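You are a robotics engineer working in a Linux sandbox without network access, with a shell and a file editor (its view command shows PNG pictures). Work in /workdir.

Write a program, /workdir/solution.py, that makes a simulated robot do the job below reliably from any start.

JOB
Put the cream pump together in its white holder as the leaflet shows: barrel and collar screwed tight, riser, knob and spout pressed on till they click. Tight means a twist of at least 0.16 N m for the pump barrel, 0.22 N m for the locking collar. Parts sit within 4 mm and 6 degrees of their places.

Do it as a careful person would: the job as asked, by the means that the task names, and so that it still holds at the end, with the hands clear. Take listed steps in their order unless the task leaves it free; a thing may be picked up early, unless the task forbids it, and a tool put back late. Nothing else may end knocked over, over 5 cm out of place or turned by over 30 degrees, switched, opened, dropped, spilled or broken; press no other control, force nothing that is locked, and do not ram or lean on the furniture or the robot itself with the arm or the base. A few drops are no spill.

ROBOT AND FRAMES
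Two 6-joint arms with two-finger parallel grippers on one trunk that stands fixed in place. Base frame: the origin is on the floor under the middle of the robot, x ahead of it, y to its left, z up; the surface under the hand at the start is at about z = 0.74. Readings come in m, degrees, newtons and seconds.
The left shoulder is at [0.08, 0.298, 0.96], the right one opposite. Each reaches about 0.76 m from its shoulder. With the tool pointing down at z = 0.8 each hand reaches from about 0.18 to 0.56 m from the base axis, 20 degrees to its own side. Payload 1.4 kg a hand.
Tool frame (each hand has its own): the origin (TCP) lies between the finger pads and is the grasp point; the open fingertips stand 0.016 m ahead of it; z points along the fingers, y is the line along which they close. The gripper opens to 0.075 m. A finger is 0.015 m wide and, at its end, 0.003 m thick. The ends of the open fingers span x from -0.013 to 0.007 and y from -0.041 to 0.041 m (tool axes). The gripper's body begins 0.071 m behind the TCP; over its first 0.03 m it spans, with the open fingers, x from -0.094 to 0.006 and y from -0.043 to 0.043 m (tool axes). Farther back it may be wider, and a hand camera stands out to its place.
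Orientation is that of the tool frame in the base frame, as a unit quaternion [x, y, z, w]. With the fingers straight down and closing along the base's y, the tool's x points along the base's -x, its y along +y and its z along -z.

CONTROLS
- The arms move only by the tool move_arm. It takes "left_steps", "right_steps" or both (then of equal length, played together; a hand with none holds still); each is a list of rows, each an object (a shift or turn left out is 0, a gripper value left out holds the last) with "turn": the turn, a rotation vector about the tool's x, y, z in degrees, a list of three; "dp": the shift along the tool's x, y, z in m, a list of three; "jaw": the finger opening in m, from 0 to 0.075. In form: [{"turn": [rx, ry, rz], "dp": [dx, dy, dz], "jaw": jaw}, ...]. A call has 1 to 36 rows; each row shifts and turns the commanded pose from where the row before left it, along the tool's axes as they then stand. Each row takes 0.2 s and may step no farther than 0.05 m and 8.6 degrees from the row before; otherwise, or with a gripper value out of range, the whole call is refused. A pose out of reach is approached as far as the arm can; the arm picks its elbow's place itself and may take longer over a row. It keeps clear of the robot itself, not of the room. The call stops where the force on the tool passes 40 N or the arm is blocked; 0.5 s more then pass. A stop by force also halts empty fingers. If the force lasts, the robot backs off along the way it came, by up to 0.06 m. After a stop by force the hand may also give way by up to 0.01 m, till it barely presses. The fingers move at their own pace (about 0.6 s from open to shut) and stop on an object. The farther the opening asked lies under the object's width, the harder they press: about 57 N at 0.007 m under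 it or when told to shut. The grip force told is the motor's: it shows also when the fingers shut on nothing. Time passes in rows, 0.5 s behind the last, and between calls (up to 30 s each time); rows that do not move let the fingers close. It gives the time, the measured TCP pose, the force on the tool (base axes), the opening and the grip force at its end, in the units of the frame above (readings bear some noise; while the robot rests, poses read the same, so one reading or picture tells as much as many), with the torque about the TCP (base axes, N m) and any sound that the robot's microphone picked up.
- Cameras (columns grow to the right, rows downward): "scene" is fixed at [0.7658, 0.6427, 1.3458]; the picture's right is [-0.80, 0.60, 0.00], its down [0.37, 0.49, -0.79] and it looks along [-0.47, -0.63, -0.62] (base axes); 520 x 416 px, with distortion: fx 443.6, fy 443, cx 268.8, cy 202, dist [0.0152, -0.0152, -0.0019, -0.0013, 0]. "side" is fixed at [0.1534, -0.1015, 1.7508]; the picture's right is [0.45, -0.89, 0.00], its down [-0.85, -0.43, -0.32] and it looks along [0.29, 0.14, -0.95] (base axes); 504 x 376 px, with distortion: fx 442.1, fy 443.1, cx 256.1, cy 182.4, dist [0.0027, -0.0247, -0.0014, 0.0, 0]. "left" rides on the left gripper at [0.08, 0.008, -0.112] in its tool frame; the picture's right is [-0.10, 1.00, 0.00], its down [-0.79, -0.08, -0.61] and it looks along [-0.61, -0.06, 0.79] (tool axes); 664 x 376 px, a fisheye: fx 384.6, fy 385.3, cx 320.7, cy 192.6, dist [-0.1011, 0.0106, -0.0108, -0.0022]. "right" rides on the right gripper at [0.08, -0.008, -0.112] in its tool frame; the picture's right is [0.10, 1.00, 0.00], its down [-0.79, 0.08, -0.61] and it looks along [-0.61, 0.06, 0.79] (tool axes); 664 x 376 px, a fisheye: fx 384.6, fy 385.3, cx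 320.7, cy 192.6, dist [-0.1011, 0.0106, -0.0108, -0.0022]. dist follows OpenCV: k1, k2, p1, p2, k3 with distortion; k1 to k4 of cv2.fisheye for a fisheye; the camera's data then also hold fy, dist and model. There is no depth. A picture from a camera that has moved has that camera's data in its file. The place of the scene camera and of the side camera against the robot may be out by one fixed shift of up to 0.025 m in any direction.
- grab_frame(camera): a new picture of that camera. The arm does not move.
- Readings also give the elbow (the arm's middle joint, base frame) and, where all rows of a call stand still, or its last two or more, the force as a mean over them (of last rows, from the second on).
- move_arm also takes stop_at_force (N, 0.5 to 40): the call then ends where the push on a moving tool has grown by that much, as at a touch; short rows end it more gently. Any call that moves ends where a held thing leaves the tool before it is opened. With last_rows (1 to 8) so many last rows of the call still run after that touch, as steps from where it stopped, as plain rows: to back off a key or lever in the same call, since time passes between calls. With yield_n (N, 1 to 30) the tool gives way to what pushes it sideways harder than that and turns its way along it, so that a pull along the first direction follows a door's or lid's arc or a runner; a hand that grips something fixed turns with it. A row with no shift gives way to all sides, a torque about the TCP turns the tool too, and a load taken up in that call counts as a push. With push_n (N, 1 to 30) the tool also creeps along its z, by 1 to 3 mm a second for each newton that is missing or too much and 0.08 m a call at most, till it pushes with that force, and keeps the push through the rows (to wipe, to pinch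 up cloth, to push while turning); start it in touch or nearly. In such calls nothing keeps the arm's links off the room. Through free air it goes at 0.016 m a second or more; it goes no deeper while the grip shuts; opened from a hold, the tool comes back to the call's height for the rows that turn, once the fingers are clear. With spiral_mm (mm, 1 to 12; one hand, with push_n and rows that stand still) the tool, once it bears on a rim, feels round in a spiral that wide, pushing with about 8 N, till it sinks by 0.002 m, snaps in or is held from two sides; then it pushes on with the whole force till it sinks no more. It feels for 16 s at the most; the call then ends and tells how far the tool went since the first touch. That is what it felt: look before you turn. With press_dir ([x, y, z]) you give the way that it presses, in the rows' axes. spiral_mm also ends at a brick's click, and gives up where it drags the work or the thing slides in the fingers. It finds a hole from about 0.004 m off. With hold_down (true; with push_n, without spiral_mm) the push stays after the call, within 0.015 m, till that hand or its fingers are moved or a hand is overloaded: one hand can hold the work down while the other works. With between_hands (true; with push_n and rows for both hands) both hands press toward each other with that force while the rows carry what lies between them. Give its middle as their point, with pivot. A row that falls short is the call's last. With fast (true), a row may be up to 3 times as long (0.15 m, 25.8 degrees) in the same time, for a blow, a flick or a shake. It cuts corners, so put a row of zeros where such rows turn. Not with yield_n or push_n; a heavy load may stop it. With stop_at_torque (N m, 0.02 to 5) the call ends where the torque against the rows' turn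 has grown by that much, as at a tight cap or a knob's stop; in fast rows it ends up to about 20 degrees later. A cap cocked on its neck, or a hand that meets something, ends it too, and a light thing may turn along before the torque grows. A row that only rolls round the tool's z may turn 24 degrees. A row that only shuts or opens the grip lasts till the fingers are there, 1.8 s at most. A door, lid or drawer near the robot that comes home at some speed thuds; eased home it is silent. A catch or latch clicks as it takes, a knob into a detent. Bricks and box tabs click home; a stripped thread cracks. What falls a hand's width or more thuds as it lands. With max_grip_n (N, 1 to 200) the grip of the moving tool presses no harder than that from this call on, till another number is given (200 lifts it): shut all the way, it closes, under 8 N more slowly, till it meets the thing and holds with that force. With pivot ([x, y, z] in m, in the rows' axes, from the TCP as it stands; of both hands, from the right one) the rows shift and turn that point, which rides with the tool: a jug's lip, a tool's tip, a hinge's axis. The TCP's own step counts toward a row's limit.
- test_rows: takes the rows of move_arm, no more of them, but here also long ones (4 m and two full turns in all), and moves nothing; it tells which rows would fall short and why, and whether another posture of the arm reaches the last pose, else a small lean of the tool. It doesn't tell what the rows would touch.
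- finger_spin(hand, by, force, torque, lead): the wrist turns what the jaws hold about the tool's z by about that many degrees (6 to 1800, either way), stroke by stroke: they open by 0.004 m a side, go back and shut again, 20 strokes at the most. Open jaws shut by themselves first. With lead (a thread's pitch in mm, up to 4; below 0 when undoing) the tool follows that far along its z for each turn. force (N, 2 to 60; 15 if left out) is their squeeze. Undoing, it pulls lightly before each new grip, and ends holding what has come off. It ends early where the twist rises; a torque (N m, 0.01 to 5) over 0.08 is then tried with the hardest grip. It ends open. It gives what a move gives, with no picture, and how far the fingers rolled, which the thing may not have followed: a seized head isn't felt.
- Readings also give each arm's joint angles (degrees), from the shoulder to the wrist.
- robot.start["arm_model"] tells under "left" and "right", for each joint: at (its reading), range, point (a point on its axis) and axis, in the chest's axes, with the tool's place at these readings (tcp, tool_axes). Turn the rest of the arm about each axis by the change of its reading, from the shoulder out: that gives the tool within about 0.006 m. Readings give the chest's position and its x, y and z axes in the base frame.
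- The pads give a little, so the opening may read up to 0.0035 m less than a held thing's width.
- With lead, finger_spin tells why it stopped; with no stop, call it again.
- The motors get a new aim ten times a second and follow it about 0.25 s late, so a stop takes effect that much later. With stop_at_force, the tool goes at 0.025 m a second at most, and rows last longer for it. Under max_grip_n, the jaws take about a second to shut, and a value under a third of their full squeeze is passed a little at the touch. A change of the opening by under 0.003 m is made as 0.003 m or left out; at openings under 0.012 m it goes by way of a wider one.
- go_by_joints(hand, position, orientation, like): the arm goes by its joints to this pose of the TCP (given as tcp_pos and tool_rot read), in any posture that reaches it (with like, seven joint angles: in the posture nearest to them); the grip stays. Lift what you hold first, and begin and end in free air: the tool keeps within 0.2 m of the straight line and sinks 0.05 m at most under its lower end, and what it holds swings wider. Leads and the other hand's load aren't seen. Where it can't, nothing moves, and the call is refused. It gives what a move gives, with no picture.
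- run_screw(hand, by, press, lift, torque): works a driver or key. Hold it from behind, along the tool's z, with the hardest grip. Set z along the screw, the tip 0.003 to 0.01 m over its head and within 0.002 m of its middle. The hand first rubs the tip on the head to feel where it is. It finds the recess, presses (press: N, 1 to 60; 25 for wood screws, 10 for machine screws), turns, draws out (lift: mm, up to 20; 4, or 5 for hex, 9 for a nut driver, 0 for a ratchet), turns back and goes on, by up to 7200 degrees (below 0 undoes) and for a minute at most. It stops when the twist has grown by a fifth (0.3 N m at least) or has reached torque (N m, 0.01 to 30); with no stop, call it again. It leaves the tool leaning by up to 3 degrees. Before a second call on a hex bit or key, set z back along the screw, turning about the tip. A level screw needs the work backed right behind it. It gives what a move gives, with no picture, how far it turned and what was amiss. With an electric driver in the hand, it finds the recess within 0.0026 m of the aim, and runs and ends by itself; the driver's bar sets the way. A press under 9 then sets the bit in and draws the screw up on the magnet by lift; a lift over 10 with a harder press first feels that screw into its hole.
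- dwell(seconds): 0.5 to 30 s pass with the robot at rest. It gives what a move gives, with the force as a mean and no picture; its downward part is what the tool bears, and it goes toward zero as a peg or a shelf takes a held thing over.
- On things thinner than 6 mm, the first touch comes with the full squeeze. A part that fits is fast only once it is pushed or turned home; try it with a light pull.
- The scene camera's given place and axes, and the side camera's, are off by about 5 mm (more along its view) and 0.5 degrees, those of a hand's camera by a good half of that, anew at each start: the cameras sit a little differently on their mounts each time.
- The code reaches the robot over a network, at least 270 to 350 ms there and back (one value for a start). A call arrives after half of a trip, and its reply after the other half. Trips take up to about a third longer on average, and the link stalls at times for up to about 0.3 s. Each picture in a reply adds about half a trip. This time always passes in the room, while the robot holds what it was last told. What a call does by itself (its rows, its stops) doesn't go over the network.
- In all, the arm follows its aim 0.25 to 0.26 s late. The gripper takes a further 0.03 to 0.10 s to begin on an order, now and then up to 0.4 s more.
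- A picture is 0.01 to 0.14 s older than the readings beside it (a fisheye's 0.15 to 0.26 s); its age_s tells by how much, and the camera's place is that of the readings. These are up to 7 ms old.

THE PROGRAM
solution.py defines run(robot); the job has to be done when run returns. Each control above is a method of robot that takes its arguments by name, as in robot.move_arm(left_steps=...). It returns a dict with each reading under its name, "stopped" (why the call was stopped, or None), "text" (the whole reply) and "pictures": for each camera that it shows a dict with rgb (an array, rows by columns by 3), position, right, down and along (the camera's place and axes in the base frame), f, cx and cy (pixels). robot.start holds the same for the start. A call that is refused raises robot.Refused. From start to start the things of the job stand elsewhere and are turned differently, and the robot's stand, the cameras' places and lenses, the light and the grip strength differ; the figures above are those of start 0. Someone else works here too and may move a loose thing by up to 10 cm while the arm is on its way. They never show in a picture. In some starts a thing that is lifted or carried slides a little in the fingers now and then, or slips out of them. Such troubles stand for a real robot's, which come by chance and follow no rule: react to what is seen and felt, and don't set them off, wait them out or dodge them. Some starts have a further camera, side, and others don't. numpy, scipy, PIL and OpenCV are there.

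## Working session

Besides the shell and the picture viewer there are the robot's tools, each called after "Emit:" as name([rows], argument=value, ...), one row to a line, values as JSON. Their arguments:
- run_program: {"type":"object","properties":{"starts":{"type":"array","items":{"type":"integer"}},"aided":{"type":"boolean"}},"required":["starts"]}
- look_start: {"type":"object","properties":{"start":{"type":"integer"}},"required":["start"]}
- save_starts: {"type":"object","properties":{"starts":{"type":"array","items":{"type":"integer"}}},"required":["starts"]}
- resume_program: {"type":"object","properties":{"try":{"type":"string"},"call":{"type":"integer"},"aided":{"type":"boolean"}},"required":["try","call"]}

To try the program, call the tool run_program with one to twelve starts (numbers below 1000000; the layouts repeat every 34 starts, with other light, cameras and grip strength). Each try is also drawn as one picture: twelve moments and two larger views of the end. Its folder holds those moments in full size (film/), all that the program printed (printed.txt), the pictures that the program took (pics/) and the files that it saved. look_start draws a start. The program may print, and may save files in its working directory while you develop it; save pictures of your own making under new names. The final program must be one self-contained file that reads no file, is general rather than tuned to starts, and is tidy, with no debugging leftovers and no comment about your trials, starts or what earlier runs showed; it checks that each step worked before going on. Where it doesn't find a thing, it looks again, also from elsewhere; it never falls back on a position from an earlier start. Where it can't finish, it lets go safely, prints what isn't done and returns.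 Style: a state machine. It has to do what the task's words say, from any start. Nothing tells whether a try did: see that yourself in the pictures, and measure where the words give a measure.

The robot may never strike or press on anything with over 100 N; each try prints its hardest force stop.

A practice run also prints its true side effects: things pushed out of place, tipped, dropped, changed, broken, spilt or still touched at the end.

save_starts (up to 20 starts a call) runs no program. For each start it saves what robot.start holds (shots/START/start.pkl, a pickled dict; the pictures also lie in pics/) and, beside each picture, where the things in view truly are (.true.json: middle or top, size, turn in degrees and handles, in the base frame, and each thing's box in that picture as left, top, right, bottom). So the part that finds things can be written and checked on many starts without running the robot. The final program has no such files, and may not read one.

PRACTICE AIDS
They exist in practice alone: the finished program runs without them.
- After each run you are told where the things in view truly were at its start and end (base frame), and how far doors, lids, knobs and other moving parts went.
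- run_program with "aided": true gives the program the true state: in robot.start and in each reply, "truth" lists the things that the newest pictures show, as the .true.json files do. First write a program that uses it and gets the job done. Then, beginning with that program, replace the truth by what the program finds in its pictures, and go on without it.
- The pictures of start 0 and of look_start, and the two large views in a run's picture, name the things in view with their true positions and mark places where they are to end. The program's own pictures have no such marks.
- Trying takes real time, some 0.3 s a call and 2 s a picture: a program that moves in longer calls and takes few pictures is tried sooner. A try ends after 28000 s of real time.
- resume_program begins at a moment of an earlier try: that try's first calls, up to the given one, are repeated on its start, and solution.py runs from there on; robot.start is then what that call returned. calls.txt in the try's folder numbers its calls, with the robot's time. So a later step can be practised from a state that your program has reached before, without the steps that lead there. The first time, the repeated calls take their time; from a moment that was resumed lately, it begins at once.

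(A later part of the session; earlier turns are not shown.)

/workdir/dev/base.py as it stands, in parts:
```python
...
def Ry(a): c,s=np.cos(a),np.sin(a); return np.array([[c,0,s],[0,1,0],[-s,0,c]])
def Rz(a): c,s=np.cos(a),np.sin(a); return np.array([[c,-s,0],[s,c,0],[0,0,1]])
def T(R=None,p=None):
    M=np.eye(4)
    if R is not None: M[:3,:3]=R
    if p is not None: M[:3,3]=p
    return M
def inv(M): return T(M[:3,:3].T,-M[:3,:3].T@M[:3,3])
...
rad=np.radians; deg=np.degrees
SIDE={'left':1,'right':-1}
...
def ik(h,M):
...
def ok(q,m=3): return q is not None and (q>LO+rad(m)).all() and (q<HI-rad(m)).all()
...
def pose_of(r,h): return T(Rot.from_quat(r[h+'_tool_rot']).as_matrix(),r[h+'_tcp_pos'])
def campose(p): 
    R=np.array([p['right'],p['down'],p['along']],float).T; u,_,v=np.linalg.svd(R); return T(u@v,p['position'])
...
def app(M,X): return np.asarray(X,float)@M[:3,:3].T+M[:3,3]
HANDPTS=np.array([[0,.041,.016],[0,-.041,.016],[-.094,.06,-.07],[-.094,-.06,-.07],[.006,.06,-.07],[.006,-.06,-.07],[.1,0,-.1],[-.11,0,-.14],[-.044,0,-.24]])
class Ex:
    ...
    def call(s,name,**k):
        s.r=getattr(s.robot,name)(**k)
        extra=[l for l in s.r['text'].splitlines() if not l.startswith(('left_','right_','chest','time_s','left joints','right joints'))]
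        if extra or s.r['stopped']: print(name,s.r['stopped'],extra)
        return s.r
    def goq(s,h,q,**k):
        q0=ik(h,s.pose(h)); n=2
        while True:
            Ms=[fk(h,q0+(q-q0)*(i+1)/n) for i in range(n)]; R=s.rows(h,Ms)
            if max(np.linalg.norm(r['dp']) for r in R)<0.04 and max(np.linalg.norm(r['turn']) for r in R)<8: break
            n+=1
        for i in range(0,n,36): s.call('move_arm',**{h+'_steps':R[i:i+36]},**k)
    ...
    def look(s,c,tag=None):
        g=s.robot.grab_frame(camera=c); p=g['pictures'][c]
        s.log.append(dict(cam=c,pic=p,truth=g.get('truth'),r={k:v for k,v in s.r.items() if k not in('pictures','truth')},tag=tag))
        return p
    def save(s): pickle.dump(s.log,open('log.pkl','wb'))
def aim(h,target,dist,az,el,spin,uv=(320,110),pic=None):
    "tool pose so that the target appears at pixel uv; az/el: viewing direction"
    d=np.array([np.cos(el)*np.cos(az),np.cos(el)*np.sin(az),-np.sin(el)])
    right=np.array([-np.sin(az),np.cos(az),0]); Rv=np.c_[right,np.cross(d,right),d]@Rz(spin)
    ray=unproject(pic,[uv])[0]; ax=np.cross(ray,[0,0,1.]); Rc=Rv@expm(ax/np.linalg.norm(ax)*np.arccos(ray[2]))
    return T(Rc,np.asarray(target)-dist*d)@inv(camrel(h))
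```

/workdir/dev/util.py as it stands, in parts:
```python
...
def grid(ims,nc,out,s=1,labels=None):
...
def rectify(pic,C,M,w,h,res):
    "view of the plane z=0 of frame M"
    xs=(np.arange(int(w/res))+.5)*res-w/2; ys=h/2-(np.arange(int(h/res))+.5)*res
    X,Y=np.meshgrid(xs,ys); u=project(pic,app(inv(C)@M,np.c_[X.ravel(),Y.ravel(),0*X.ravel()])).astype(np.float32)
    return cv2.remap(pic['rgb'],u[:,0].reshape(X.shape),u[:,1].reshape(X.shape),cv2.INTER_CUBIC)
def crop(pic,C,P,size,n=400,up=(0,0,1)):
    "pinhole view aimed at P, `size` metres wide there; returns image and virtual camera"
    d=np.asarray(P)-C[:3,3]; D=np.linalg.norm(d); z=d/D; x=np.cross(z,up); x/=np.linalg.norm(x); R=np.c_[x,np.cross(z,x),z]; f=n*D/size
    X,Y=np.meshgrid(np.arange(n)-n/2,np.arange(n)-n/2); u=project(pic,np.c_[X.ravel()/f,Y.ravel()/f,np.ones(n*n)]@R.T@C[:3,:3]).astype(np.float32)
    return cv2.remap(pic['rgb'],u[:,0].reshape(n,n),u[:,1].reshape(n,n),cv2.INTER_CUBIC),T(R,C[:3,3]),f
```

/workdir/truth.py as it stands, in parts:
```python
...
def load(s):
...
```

View /workdir/tmp/a.png

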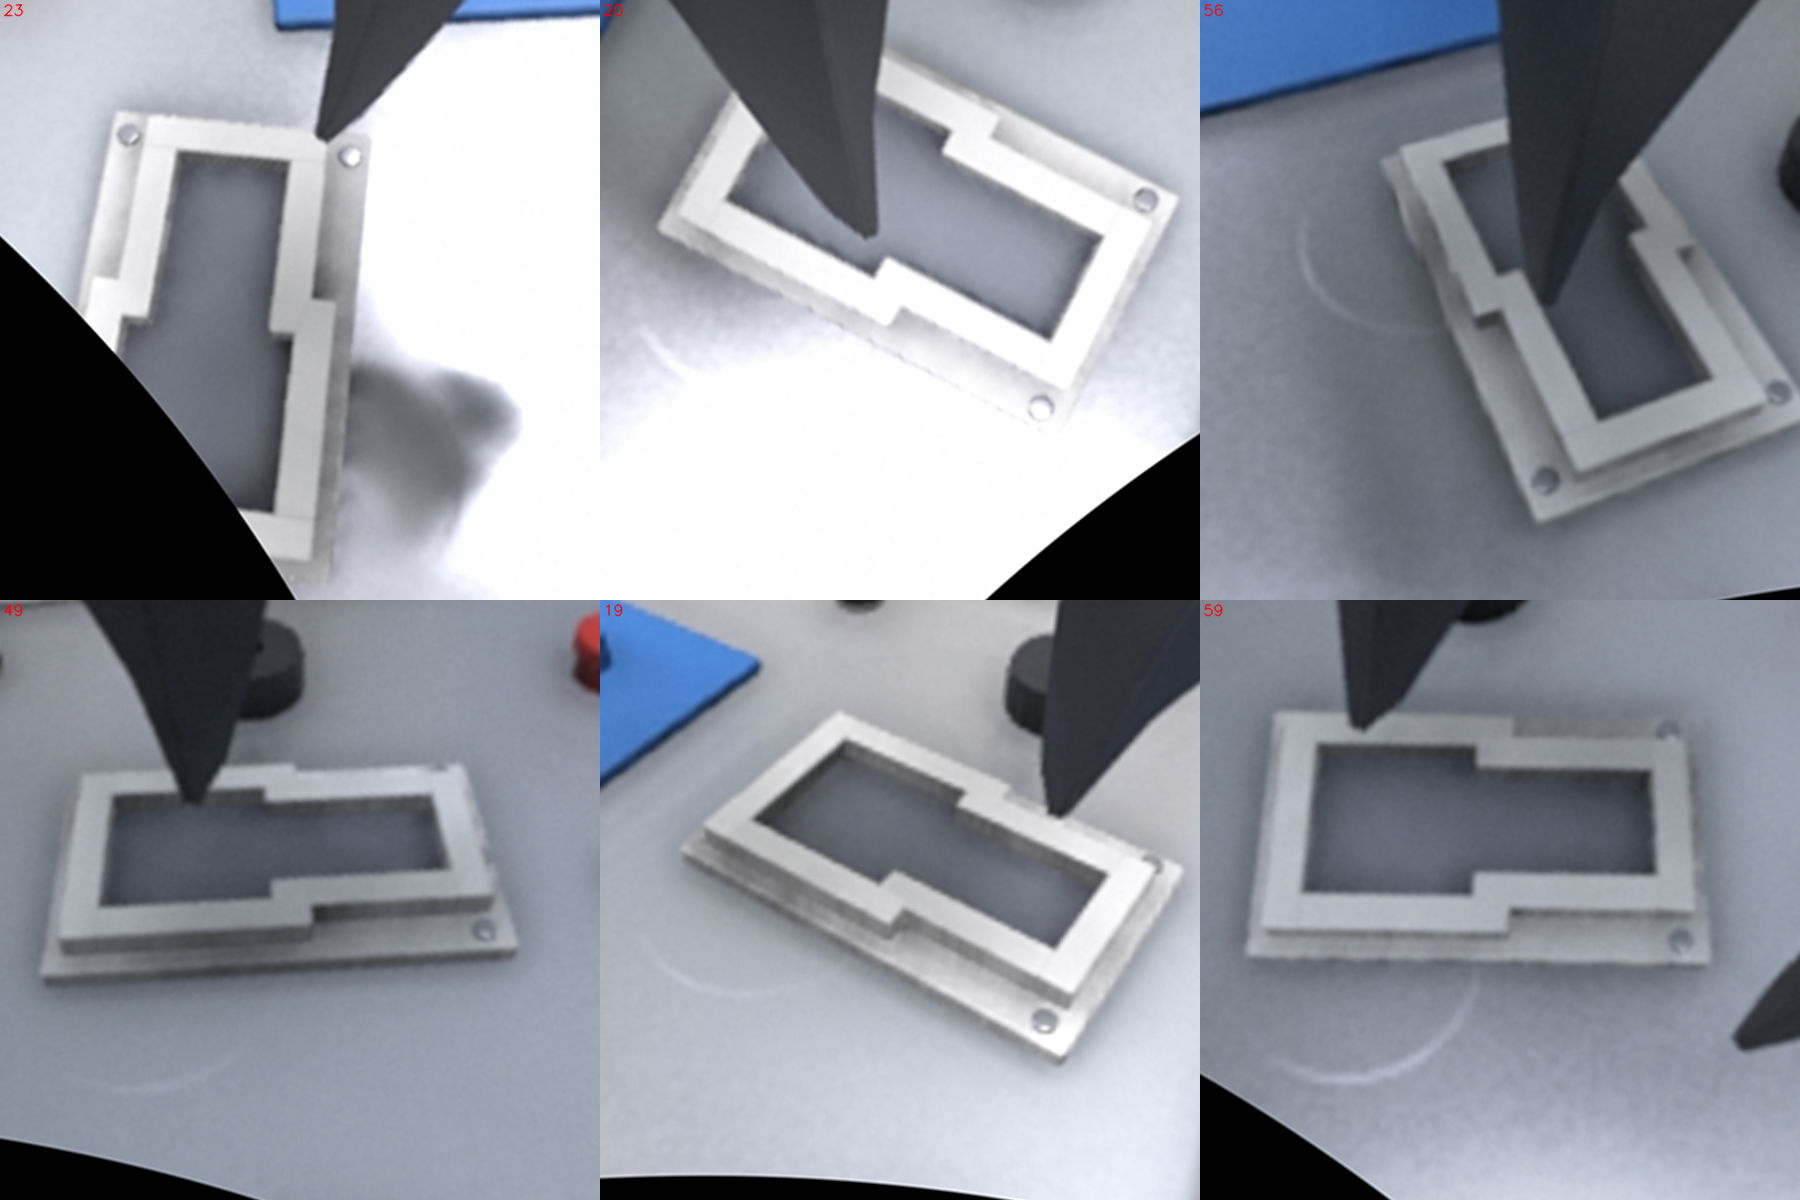

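```bash
cd /workdir
cat > dev/e2.py <<'E'
HP=np.array([[x,y,z] for x,y,z in [(0,.041,.016),(0,-.041,.016),(-.02,.045,-.03),(-.02,-.045,-.03),(-.05,.045,-.06),(-.05,-.045,-.06),(-.094,.045,-.07),(-.094,-.045,-.07),(.006,.045,-.07),(.006,-.045,-.07),(-.04,0,-.07),(.1,0,-.105),(.08,0,-.1),(.04,0,-.12),(-.11,0,-.14),(-.044,0,-.24)]])
def run(robot):
    ex=Ex(robot); rng=np.random.default_rng(2)
    tr=robot.start['truth']
    names=['valve body','valve ball','pump barrel','riser tube','return spring','pump plunger','cover plate','locking collar','pump knob','pump spout']
    parts=[t for t in tr if t['name'] in names]
    B=[np.array(t['centre']) for t in tr if t['name']=='drying board']
    if len(B)==2: parts.append(dict(name='holder',centre=[*((B[0]+B[1])/2)[:2],0.75],size=[.1,.1,.02],foot_top_z=[.74,.757]))
    def clear(M):
        P=app(M,HP)
        if P[:,2].min()<0.785 or P[:,0].max()>0.6 or P[:,0].min()<0.2: return False
        for t in parts:
            d=np.hypot(*(P[:,:2]-t['centre'][:2]).T)
            if ((d<max(t['size'])/2+0.035)&(P[:,2]<t['foot_top_z'][1]+0.03)).any(): return False
        return True
    for h in SIDE: ex.goq(h,np.array([SIDE[h]*0.6,0.1,1.7,1.2,0,0]))
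    for h in SIDE:
        pic=robot.start['pictures'][h]
        for t in parts:
            if t['name']!='holder' and (t['centre'][1]>0)!=(h=='left'): continue
            cands=[]
            for i in range(4000):
                el=rng.uniform(15,88); d=rng.uniform(0.1,0.24); az=rng.uniform(-2.5,2.5)
                M=aim(h,t['centre'],d,az,rad(el),rng.uniform(-0.5,0.5),(rng.uniform(290,350),rng.uniform(85,130)),pic); q=ik(h,M)
                if ok(q,5) and q[2]>0.4 and clear(M): cands.append((el,d,az,q,M))
            if not cands: continue
            pick=[min(cands,key=lambda c:abs(c[0]-e)/200+c[1]+abs(c[2]-a)*0.02) for e,a in ((85,0),(50,-1.2*SIDE[h]),(15,0),(35,0.8*SIDE[h]))]
            for el,d,az,q,M in pick:
                up=q-[0,0.45,0,0,0,0]
                ex.goq(h,up); ex.goq(h,q); ex.call('dwell',seconds=0.5); ex.look(h,t); ex.goq(h,up)
        ex.goq(h,np.array([SIDE[h]*0.6,0.1,1.7,1.2,0,0]))
    ex.save()
E
cat dev/base.py dev/e2.py > solution.py
```

```text
(no output)
```

Emit:
run_program(starts=[0,24], aided=true)

```text
start 0: the program ran to its end; ended at 451 s after 264 calls; force stops 0; side effects: none; picture: runs/005_start0/film.png
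truly, at the start (base frame, m): valve body middle [0.329, 0.316, 0.767], turned -8.0 degrees; valve ball middle [0.53, 0.302, 0.755], turned 159.0 degrees; valve ball middle [0.406, 0.387, 0.747], turned 130.0 degrees; return spring middle [0.296, 0.065, 0.767], turned -22.0 degrees; pump plunger middle [0.62, 0.127, 0.777], turned 12.0 degrees; cover plate middle [0.347, -0.291, 0.754], turned 133.0 degrees; pump barrel middle [0.465, 0.327, 0.798], turned -75.0 degrees; riser tube middle [0.452, -0.24, 0.808], turned -81.0 degrees; locking collar middle [0.6, 0.008, 0.75], turned -3.0 degrees; pump knob middle [0.596, -0.149, 0.752], turned 122.0 degrees; pump spout middle [0.465, -0.313, 0.779], turned -81.0 degrees; drying board middle [0.448, 0.245, 0.752], turned -90.0 degrees; drying board middle [0.403, -0.248, 0.76], turned -81.0 degrees; red plug middle [0.384, 0.558, 0.747], turned -90.0 degrees; green plug middle [0.3, 0.558, 0.747], turned -90.0 degrees; yellow price ticket middle [0.45, -0.729, 0.77], turned -90.0 degrees
truly, at the end (base frame, m): valve body middle [0.329, 0.316, 0.767], turned -8.0 degrees; valve ball middle [0.53, 0.302, 0.755], turned 159.0 degrees; valve ball middle [0.406, 0.387, 0.747], turned 130.0 degrees; return spring middle [0.296, 0.065, 0.767], turned -22.0 degrees; pump plunger middle [0.62, 0.127, 0.777], turned 12.0 degrees; cover plate middle [0.347, -0.291, 0.754], turned 133.0 degrees; pump barrel middle [0.465, 0.327, 0.798], turned -75.0 degrees; riser tube middle [0.452, -0.24, 0.808], turned -81.0 degrees; locking collar middle [0.6, 0.008, 0.75], turned -3.0 degrees; pump knob middle [0.596, -0.149, 0.752], turned 122.0 degrees; pump spout middle [0.465, -0.313, 0.779], turned -81.0 degrees; green plug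 middle [0.3, 0.558, 0.747], turned -90.0 degrees; red plug middle [0.384, 0.558, 0.747], turned -90.0 degrees; blue plug middle [0.342, 0.628, 0.747], turned -90.0 degrees; yellow plug middle [0.426, 0.628, 0.747], turned -90.0 degrees; drying board middle [0.403, -0.248, 0.76], turned -81.0 degrees

start 24: the program ran to its end; ended at 464 s after 264 calls; force stops 0; side effects: none; picture: runs/005_start24/film.png
truly, at the start (base frame, m): valve body middle [0.317, 0.395, 0.766], turned 112.0 degrees; valve ball middle [0.367, 0.197, 0.755], turned 85.0 degrees; valve ball middle [0.296, 0.282, 0.755], turned -93.0 degrees; return spring middle [0.508, 0.393, 0.752], turned -46.0 degrees; pump plunger middle [0.408, 0.084, 0.76], turned -20.0 degrees; cover plate middle [0.301, -0.417, 0.746], turned -27.0 degrees; pump barrel middle [0.431, 0.217, 0.768], turned 63.0 degrees; riser tube middle [0.338, -0.216, 0.808], turned -93.0 degrees; locking collar middle [0.236, 0.014, 0.75], turned -30.0 degrees; pump knob middle [0.45, -0.157, 0.752], turned -61.0 degrees; pump spout middle [0.334, -0.291, 0.779], turned -93.0 degrees; drying board middle [0.288, -0.214, 0.76], turned -93.0 degrees; drying board middle [0.378, 0.251, 0.752], turned -92.0 degrees; red plug middle [0.284, 0.558, 0.747], turned -90.0 degrees; green plug middle [0.2, 0.558, 0.747], turned -90.0 degrees; leaflet middle [0.642, 0.131, 0.873], turned -96.0 degrees
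truly, at the end (base frame, m): valve body middle [0.317, 0.395, 0.766], turned 112.0 degrees; valve ball middle [0.367, 0.197, 0.755], turned 85.0 degrees; valve ball middle [0.296, 0.282, 0.755], turned -93.0 degrees; return spring middle [0.508, 0.393, 0.752], turned -46.0 degrees; pump plunger middle [0.408, 0.084, 0.76], turned -20.0 degrees; cover plate middle [0.301, -0.417, 0.746], turned -27.0 degrees; pump barrel middle [0.431, 0.217, 0.768], turned 63.0 degrees; riser tube middle [0.338, -0.216, 0.808], turned -93.0 degrees; locking collar middle [0.236, 0.014, 0.75], turned -30.0 degrees; pump knob middle [0.45, -0.157, 0.752], turned -61.0 degrees; pump spout middle [0.334, -0.291, 0.779], turned -93.0 degrees; red plug middle [0.284, 0.558, 0.747], turned -90.0 degrees; green plug middle [0.2, 0.558, 0.747], turned -90.0 degrees; yellow plug middle [0.326, 0.628, 0.747], turned -90.0 degrees; blue plug middle [0.242, 0.628, 0.747], turned -90.0 degrees; drying board middle [0.378, 0.251, 0.752], turned -92.0 degrees
```

```bash
cd /workdir/dev; cat > v1.py <<'E'
from util import *
import sys
def corrected(s,e):
    "rough true camera from the joint model of start 0"
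    return campose(e['pic'])
def show(s,names,out,n=330):
    L=pickle.load(open(f'/workdir/runs/005_start{s}/log.pkl','rb')); ims=[];lab=[]
    for i,e in enumerate(L):
        t=e['tag']
        if t['name'] in names:
            ims.append(crop(e['pic'],campose(e['pic']),t['centre'],max(t['size'])*1.15+0.035,n)[0]); lab.append(f"{s}:{i} {t['name']}")
    return ims,lab
if __name__=='__main__':
    a,l=show(0,['valve body','pump barrel','cover plate'],None,400); b,m=show(24,['valve body','pump barrel'],None,400)
    grid(a+b,5,'/workdir/tmp/a.png',1,l+m)
    a,l=show(0,['return spring','pump plunger','riser tube','locking collar','pump knob','pump spout'],None); b,m=show(24,['return spring','pump plunger','cover plate'],None)
    grid(a+b,6,'/workdir/tmp/b.png',1,l+m)
E
python3 v1.py
```

```text
(no output)
```

View /workdir/tmp/a.png

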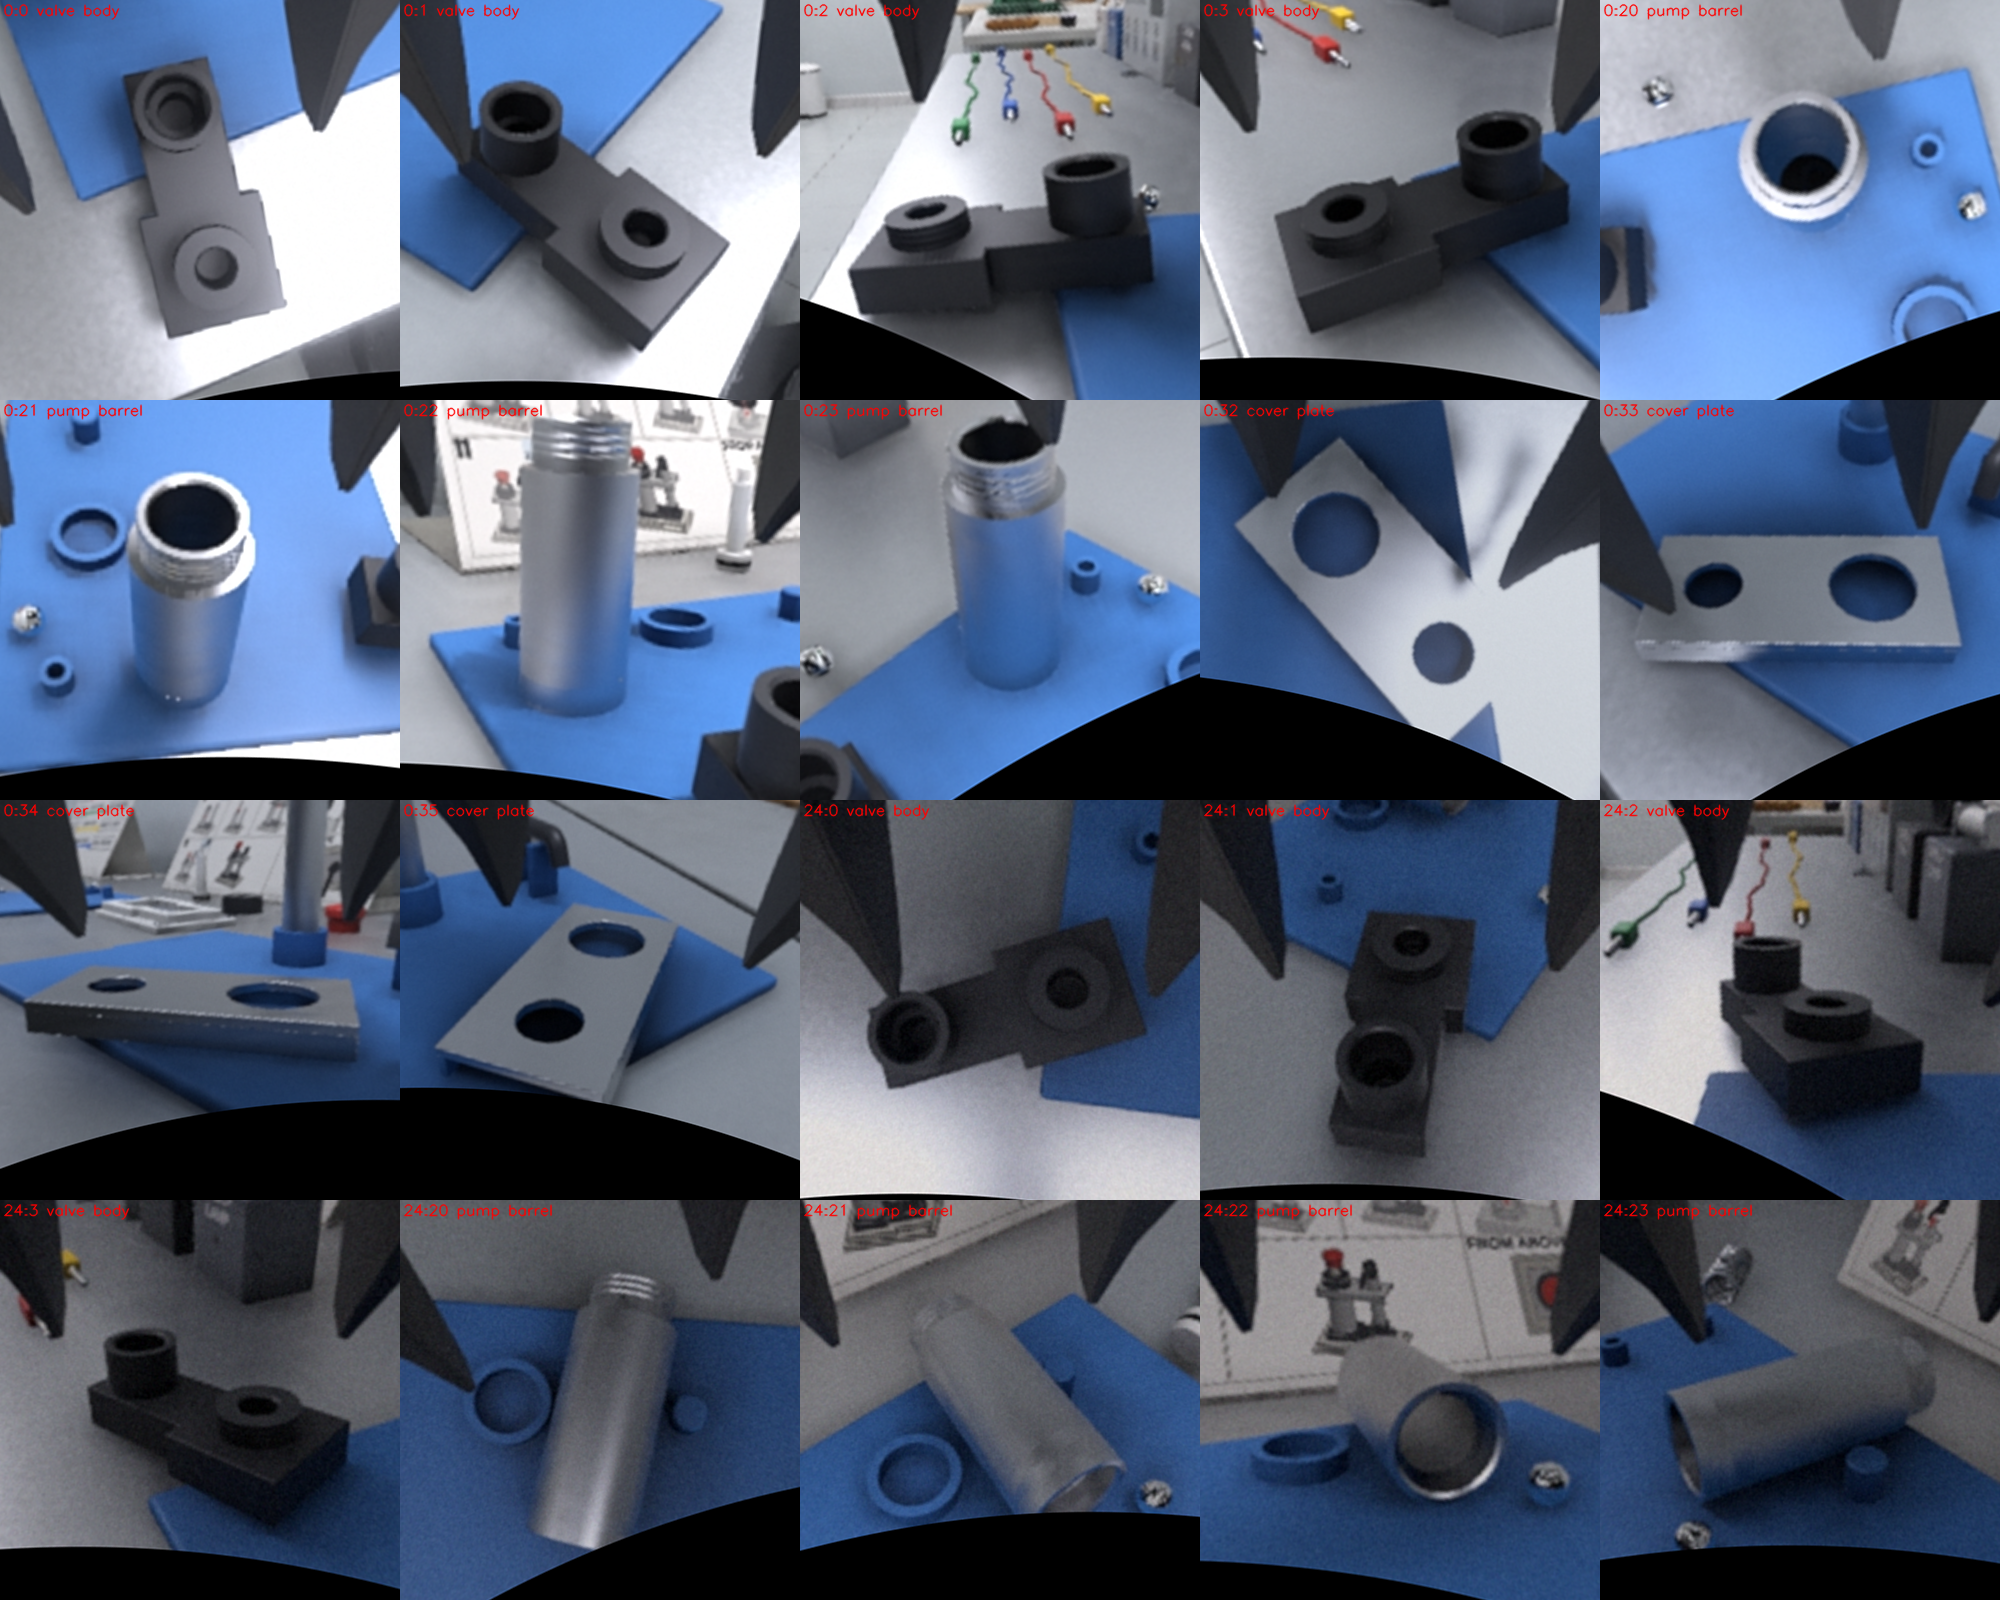

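View /workdir/tmp/b.png

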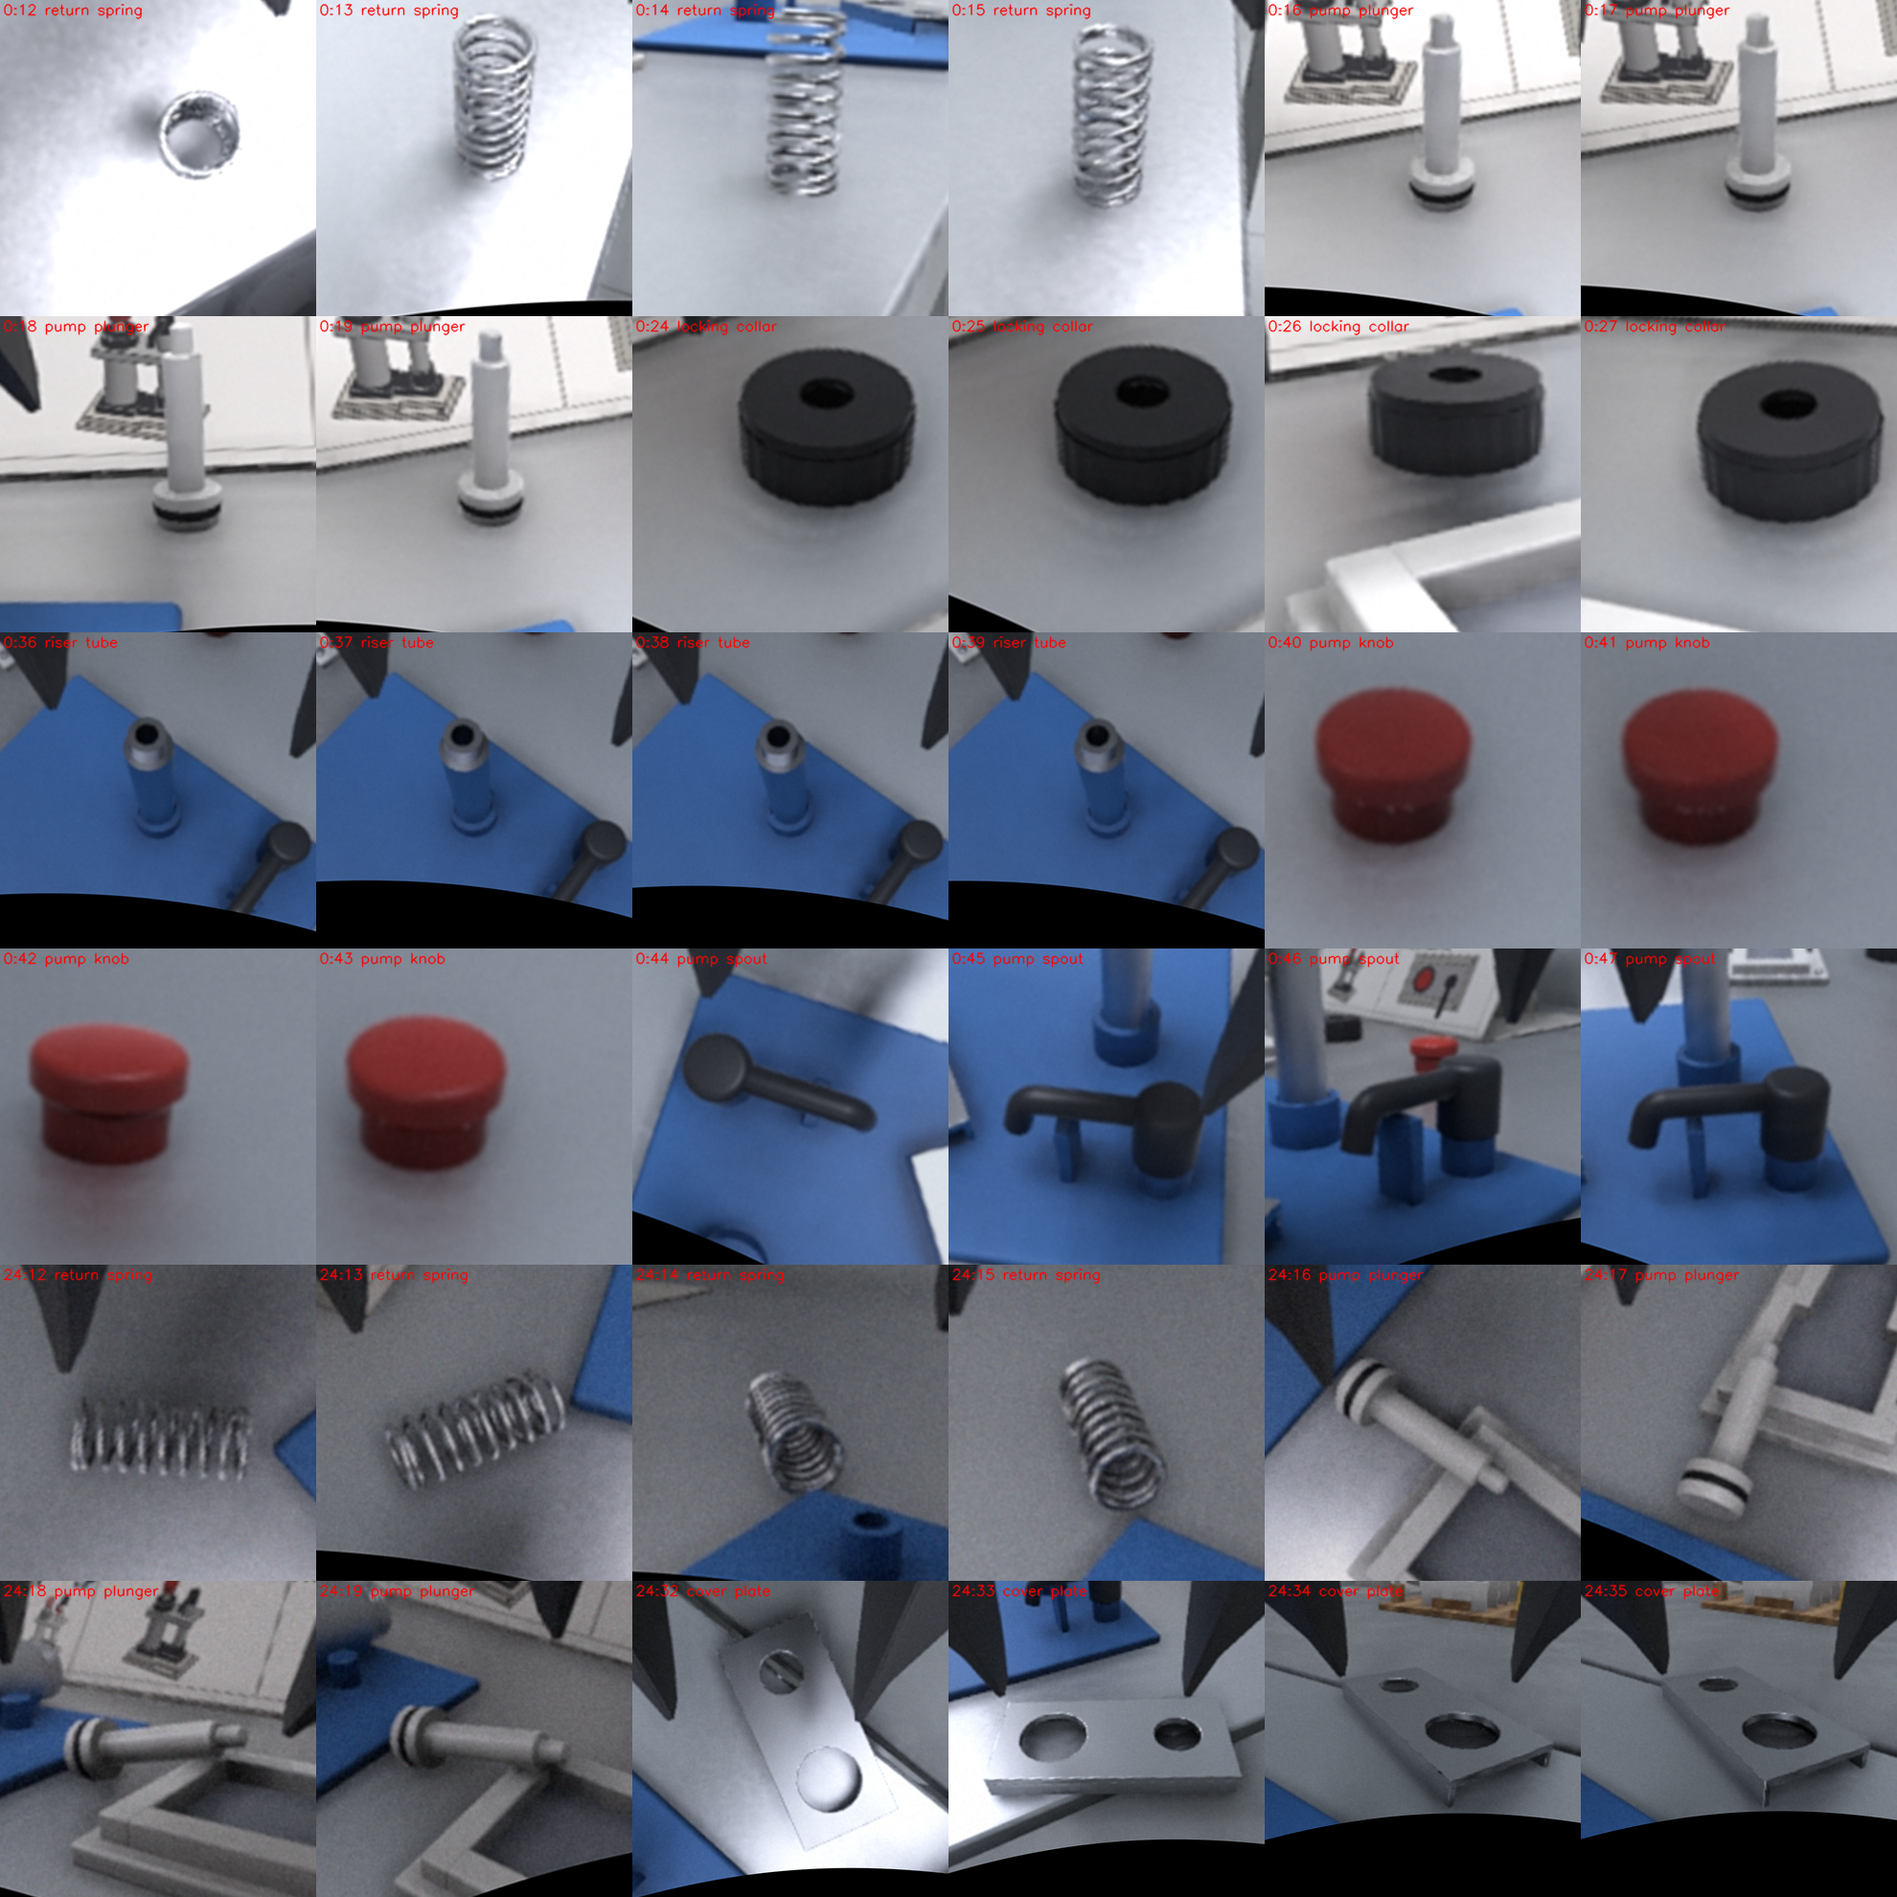

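```bash
cd /workdir
cat > dev/e3.py <<'E'
def run(robot):
    ex=Ex(robot); steps=[]
    D=np.diag([-1.,1,-1])
    for h in SIDE:
        ex.goq(h,ik(h,T(D,[0.36,0.25*SIDE[h],0.92])))
        for g in (0.075,0.055,0.04,0.025,0.014,0.0,0.075):
            ex.call('move_arm',**{h+'_steps':[{'jaw':g}]+[{}]*4}); ex.look(h,('gap',g))
    pic=robot.start['pictures']['right']
    tgt=np.array([0.36,0.1,0.99]); best=None; rng=np.random.default_rng(0)
    for i in range(6000):
        d=rng.uniform(0.33,0.4); el=rng.uniform(-0.1,0.6)
        M=aim('right',tgt,d,rng.uniform(0.6,1.8),el,rng.uniform(-0.3,0.3),(320,150),pic); q=ik('right',M)
        if ok(q,6) and app(M,HANDPTS)[:,2].min()>0.9 and app(M,HANDPTS)[:,0].min()>0.12 and (best is None or abs(el)<best[0]): best=(abs(el),q)
    ex.goq('right',best[1]); ex.call('move_arm',right_steps=[{'jaw':0.075}]); ex.look('right',('bg',))
    for r in (-100,-55,-10,35,80):
        q=ik('left',T(Rz(-0.6)@D,[0.34,0.11,0.92])); q[5]=rad(r); ex.goq('left',q); ex.call('dwell',seconds=0.5); ex.look('right',('hand',r)); ex.look('scene',('hand',r)); ex.look('side',('hand',r))
    ex.goq('right',np.array([-0.6,0.1,1.7,1.2,0,0]))
    ex.goq('left',ik('left',T(Rz(-0.6)@Ry(-0.4)@D,[0.44,0.03,0.9])))
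    def rec(tag): steps.append((tag,{k:v for k,v in ex.r.items() if k not in('pictures','truth','text')}))
    rec('start')
    for i in range(3): ex.call('move_arm',left_steps=[{}]); rec('zero')
    ex.call('dwell',seconds=3); rec('dwell')
    for ax in range(3):
        for sg in [1]*6+[-1]*10+[1]*4:
            dp=[0,0,0]; dp[ax]=0.001*sg; ex.call('move_arm',left_steps=[{'dp':dp}]); rec((ax,sg))
    pickle.dump(steps,open('steps.pkl','wb'))
    ex.save()
E
cat dev/base.py dev/e3.py > solution.py
```

```text
(no output)
```

Emit:
run_program(starts=[0])

```text
start 0: the program ran to its end; ended at 145 s after 124 calls; force stops 0; side effects: none; picture: runs/006_start0/film.png
truly, at the start (base frame, m): valve body middle [0.329, 0.316, 0.767], turned -8.0 degrees; valve ball middle [0.53, 0.302, 0.755], turned 159.0 degrees; valve ball middle [0.406, 0.387, 0.747], turned 130.0 degrees; return spring middle [0.296, 0.065, 0.767], turned -22.0 degrees; pump plunger middle [0.62, 0.127, 0.777], turned 12.0 degrees; cover plate middle [0.347, -0.291, 0.754], turned 133.0 degrees; pump barrel middle [0.465, 0.327, 0.798], turned -75.0 degrees; riser tube middle [0.452, -0.24, 0.808], turned -81.0 degrees; locking collar middle [0.6, 0.008, 0.75], turned -3.0 degrees; pump knob middle [0.596, -0.149, 0.752], turned 122.0 degrees; pump spout middle [0.465, -0.313, 0.779], turned -81.0 degrees; drying board middle [0.448, 0.245, 0.752], turned -90.0 degrees; drying board middle [0.403, -0.248, 0.76], turned -81.0 degrees; red plug middle [0.384, 0.558, 0.747], turned -90.0 degrees; green plug middle [0.3, 0.558, 0.747], turned -90.0 degrees; yellow price ticket middle [0.45, -0.729, 0.77], turned -90.0 degrees
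truly, at the end (base frame, m): valve body middle [0.329, 0.316, 0.767], turned -8.0 degrees; valve ball middle [0.53, 0.302, 0.755], turned 159.0 degrees; valve ball middle [0.406, 0.387, 0.747], turned 130.0 degrees; return spring middle [0.296, 0.065, 0.767], turned -22.0 degrees; pump plunger middle [0.62, 0.127, 0.777], turned 12.0 degrees; cover plate middle [0.347, -0.291, 0.754], turned 133.0 degrees; pump barrel middle [0.465, 0.327, 0.798], turned -75.0 degrees; riser tube middle [0.452, -0.24, 0.808], turned -81.0 degrees; locking collar middle [0.6, 0.008, 0.75], turned -3.0 degrees; pump knob middle [0.596, -0.149, 0.752], turned 122.0 degrees; pump spout middle [0.465, -0.313, 0.779], turned -81.0 degrees; drying board middle [0.448, 0.245, 0.752], turned -90.0 degrees; drying board middle [0.403, -0.248, 0.76], turned -81.0 degrees; leaflet middle [0.77, 0.115, 0.873], turned -86.0 degrees; yellow price ticket middle [0.45, -0.729, 0.77], turned -90.0 degrees; green price ticket middle [0.45, -0.792, 0.77], turned -90.0 degrees
```

```bash
cd /workdir/dev; python3 - <<'E'
from util import *
S=pickle.load(open('/workdir/runs/006_start0/steps.pkl','rb'))
M0=pose_of(S[0][1],'left')
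out=[]
for tag,r in S:
    e=inv(M0)@pose_of(r,'left'); out.append(f"{tag} {np.round(e[:3,3]*1000,1).tolist()}")
print('; '.join(out).replace(' ',''))
print([r['time_s'] for t,r in S[:8]])
L=pickle.load(open('/workdir/runs/006_start0/log.pkl','rb'))
print([(e['tag'],e['r'][e['cam']+'_finger_gap']) for e in L[:7]])
H=[e for e in L if e['cam']=='right' and e['tag'][0]=='hand']
grid([L[i]['pic']['rgb'] for i in (0,2,4,5)]+[e['pic']['rgb'] for e in H],3,'/workdir/tmp/a.png',1)
E
```

```text
start[0.0,0.0,0.0];zero[0.0,-0.2,0.3];zero[-0.0,-0.2,0.3];zero[-0.0,-0.2,0.3];dwell[-0.1,-0.3,0.4];(0,1)[0.5,-0.3,0.4];(0,1)[2.0,0.2,1.5];(0,1)[3.5,1.0,2.4];(0,1)[4.9,1.3,2.5];(0,1)[6.3,0.7,2.7];(0,1)[7.5,0.7,2.7];(0,-1)[6.0,0.7,2.2];(0,-1)[2.2,0.5,0.7];(0,-1)[1.5,0.9,0.6];(0,-1)[0.6,1.2,0.8];(0,-1)[-0.3,1.5,1.3];(0,-1)[-1.6,1.6,2.0];(0,-1)[-2.9,1.3,1.5];(0,-1)[-3.8,0.8,0.9];(0,-1)[-4.7,1.1,1.3];(0,-1)[-6.0,1.6,0.8];(0,1)[-4.8,1.0,0.9];(0,1)[-1.8,1.1,2.2];(0,1)[-0.2,0.9,3.1];(0,1)[-0.2,0.9,3.2];(1,1)[0.9,2.1,3.6];(1,1)[0.9,2.2,3.5];(1,1)[1.0,3.4,3.5];(1,1)[0.9,4.5,3.4];(1,1)[0.9,4.5,3.4];(1,1)[0.6,5.5,3.2];(1,-1)[0.6,5.5,3.2];(1,-1)[-0.3,4.8,3.2];(1,-1)[-1.6,4.0,2.3];(1,-1)[0.0,3.1,2.9];(1,-1)[-0.0,1.9,2.2];(1,-1)[0.8,0.6,2.6];(1,-1)[0.5,0.3,2.5];(1,-1)[0.5,-0.1,2.2];(1,-1)[1.3,-2.0,2.6];(1,-1)[1.4,-3.6,2.6];(1,1)[1.4,-3.0,2.5];(1,1)[-0.7,-2.5,1.9];(1,1)[-0.7,-1.2,1.7];(1,1)[-1.4,0.4,1.7];(2,1)[-1.4,0.4,1.6];(2,1)[-1.3,0.1,1.7];(2,1)[-0.9,-0.1,3.2];(2,1)[-0.9,0.1,3.3];(2,1)[0.1,-0.5,4.9];(2,1)[0.2,-0.2,5.7];(2,-1)[-0.0,0.4,5.4];(2,-1)[0.7,-0.1,5.6];(2,-1)[-0.3,0.3,5.3];(2,-1)[-0.4,-0.1,5.1];(2,-1)[0.1,0.1,4.2];(2,-1)[-0.5,0.2,3.6];(2,-1)[-0.8,0.1,2.1];(2,-1)[-0.6,0.4,1.5];(2,-1)[-0.2,-0.6,-0.4];(2,-1)[-0.2,0.1,-1.0];(2,1)[-0.8,-1.0,-1.1];(2,1)[-0.6,-1.1,-0.7];(2,1)[-1.1,-1.1,-0.1];(2,1)[-1.1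,-0.4,-0.3]
[76.5, 77.5, 78.6, 79.6, 83.4, 84.5, 85.5, 86.5]
[(('gap', 0.075), 0.075), (('gap', 0.055), 0.055), (('gap', 0.04), 0.04), (('gap', 0.025), 0.0251), (('gap', 0.014), 0.014), (('gap', 0.0), 0.0), (('gap', 0.075), 0.075)]
```

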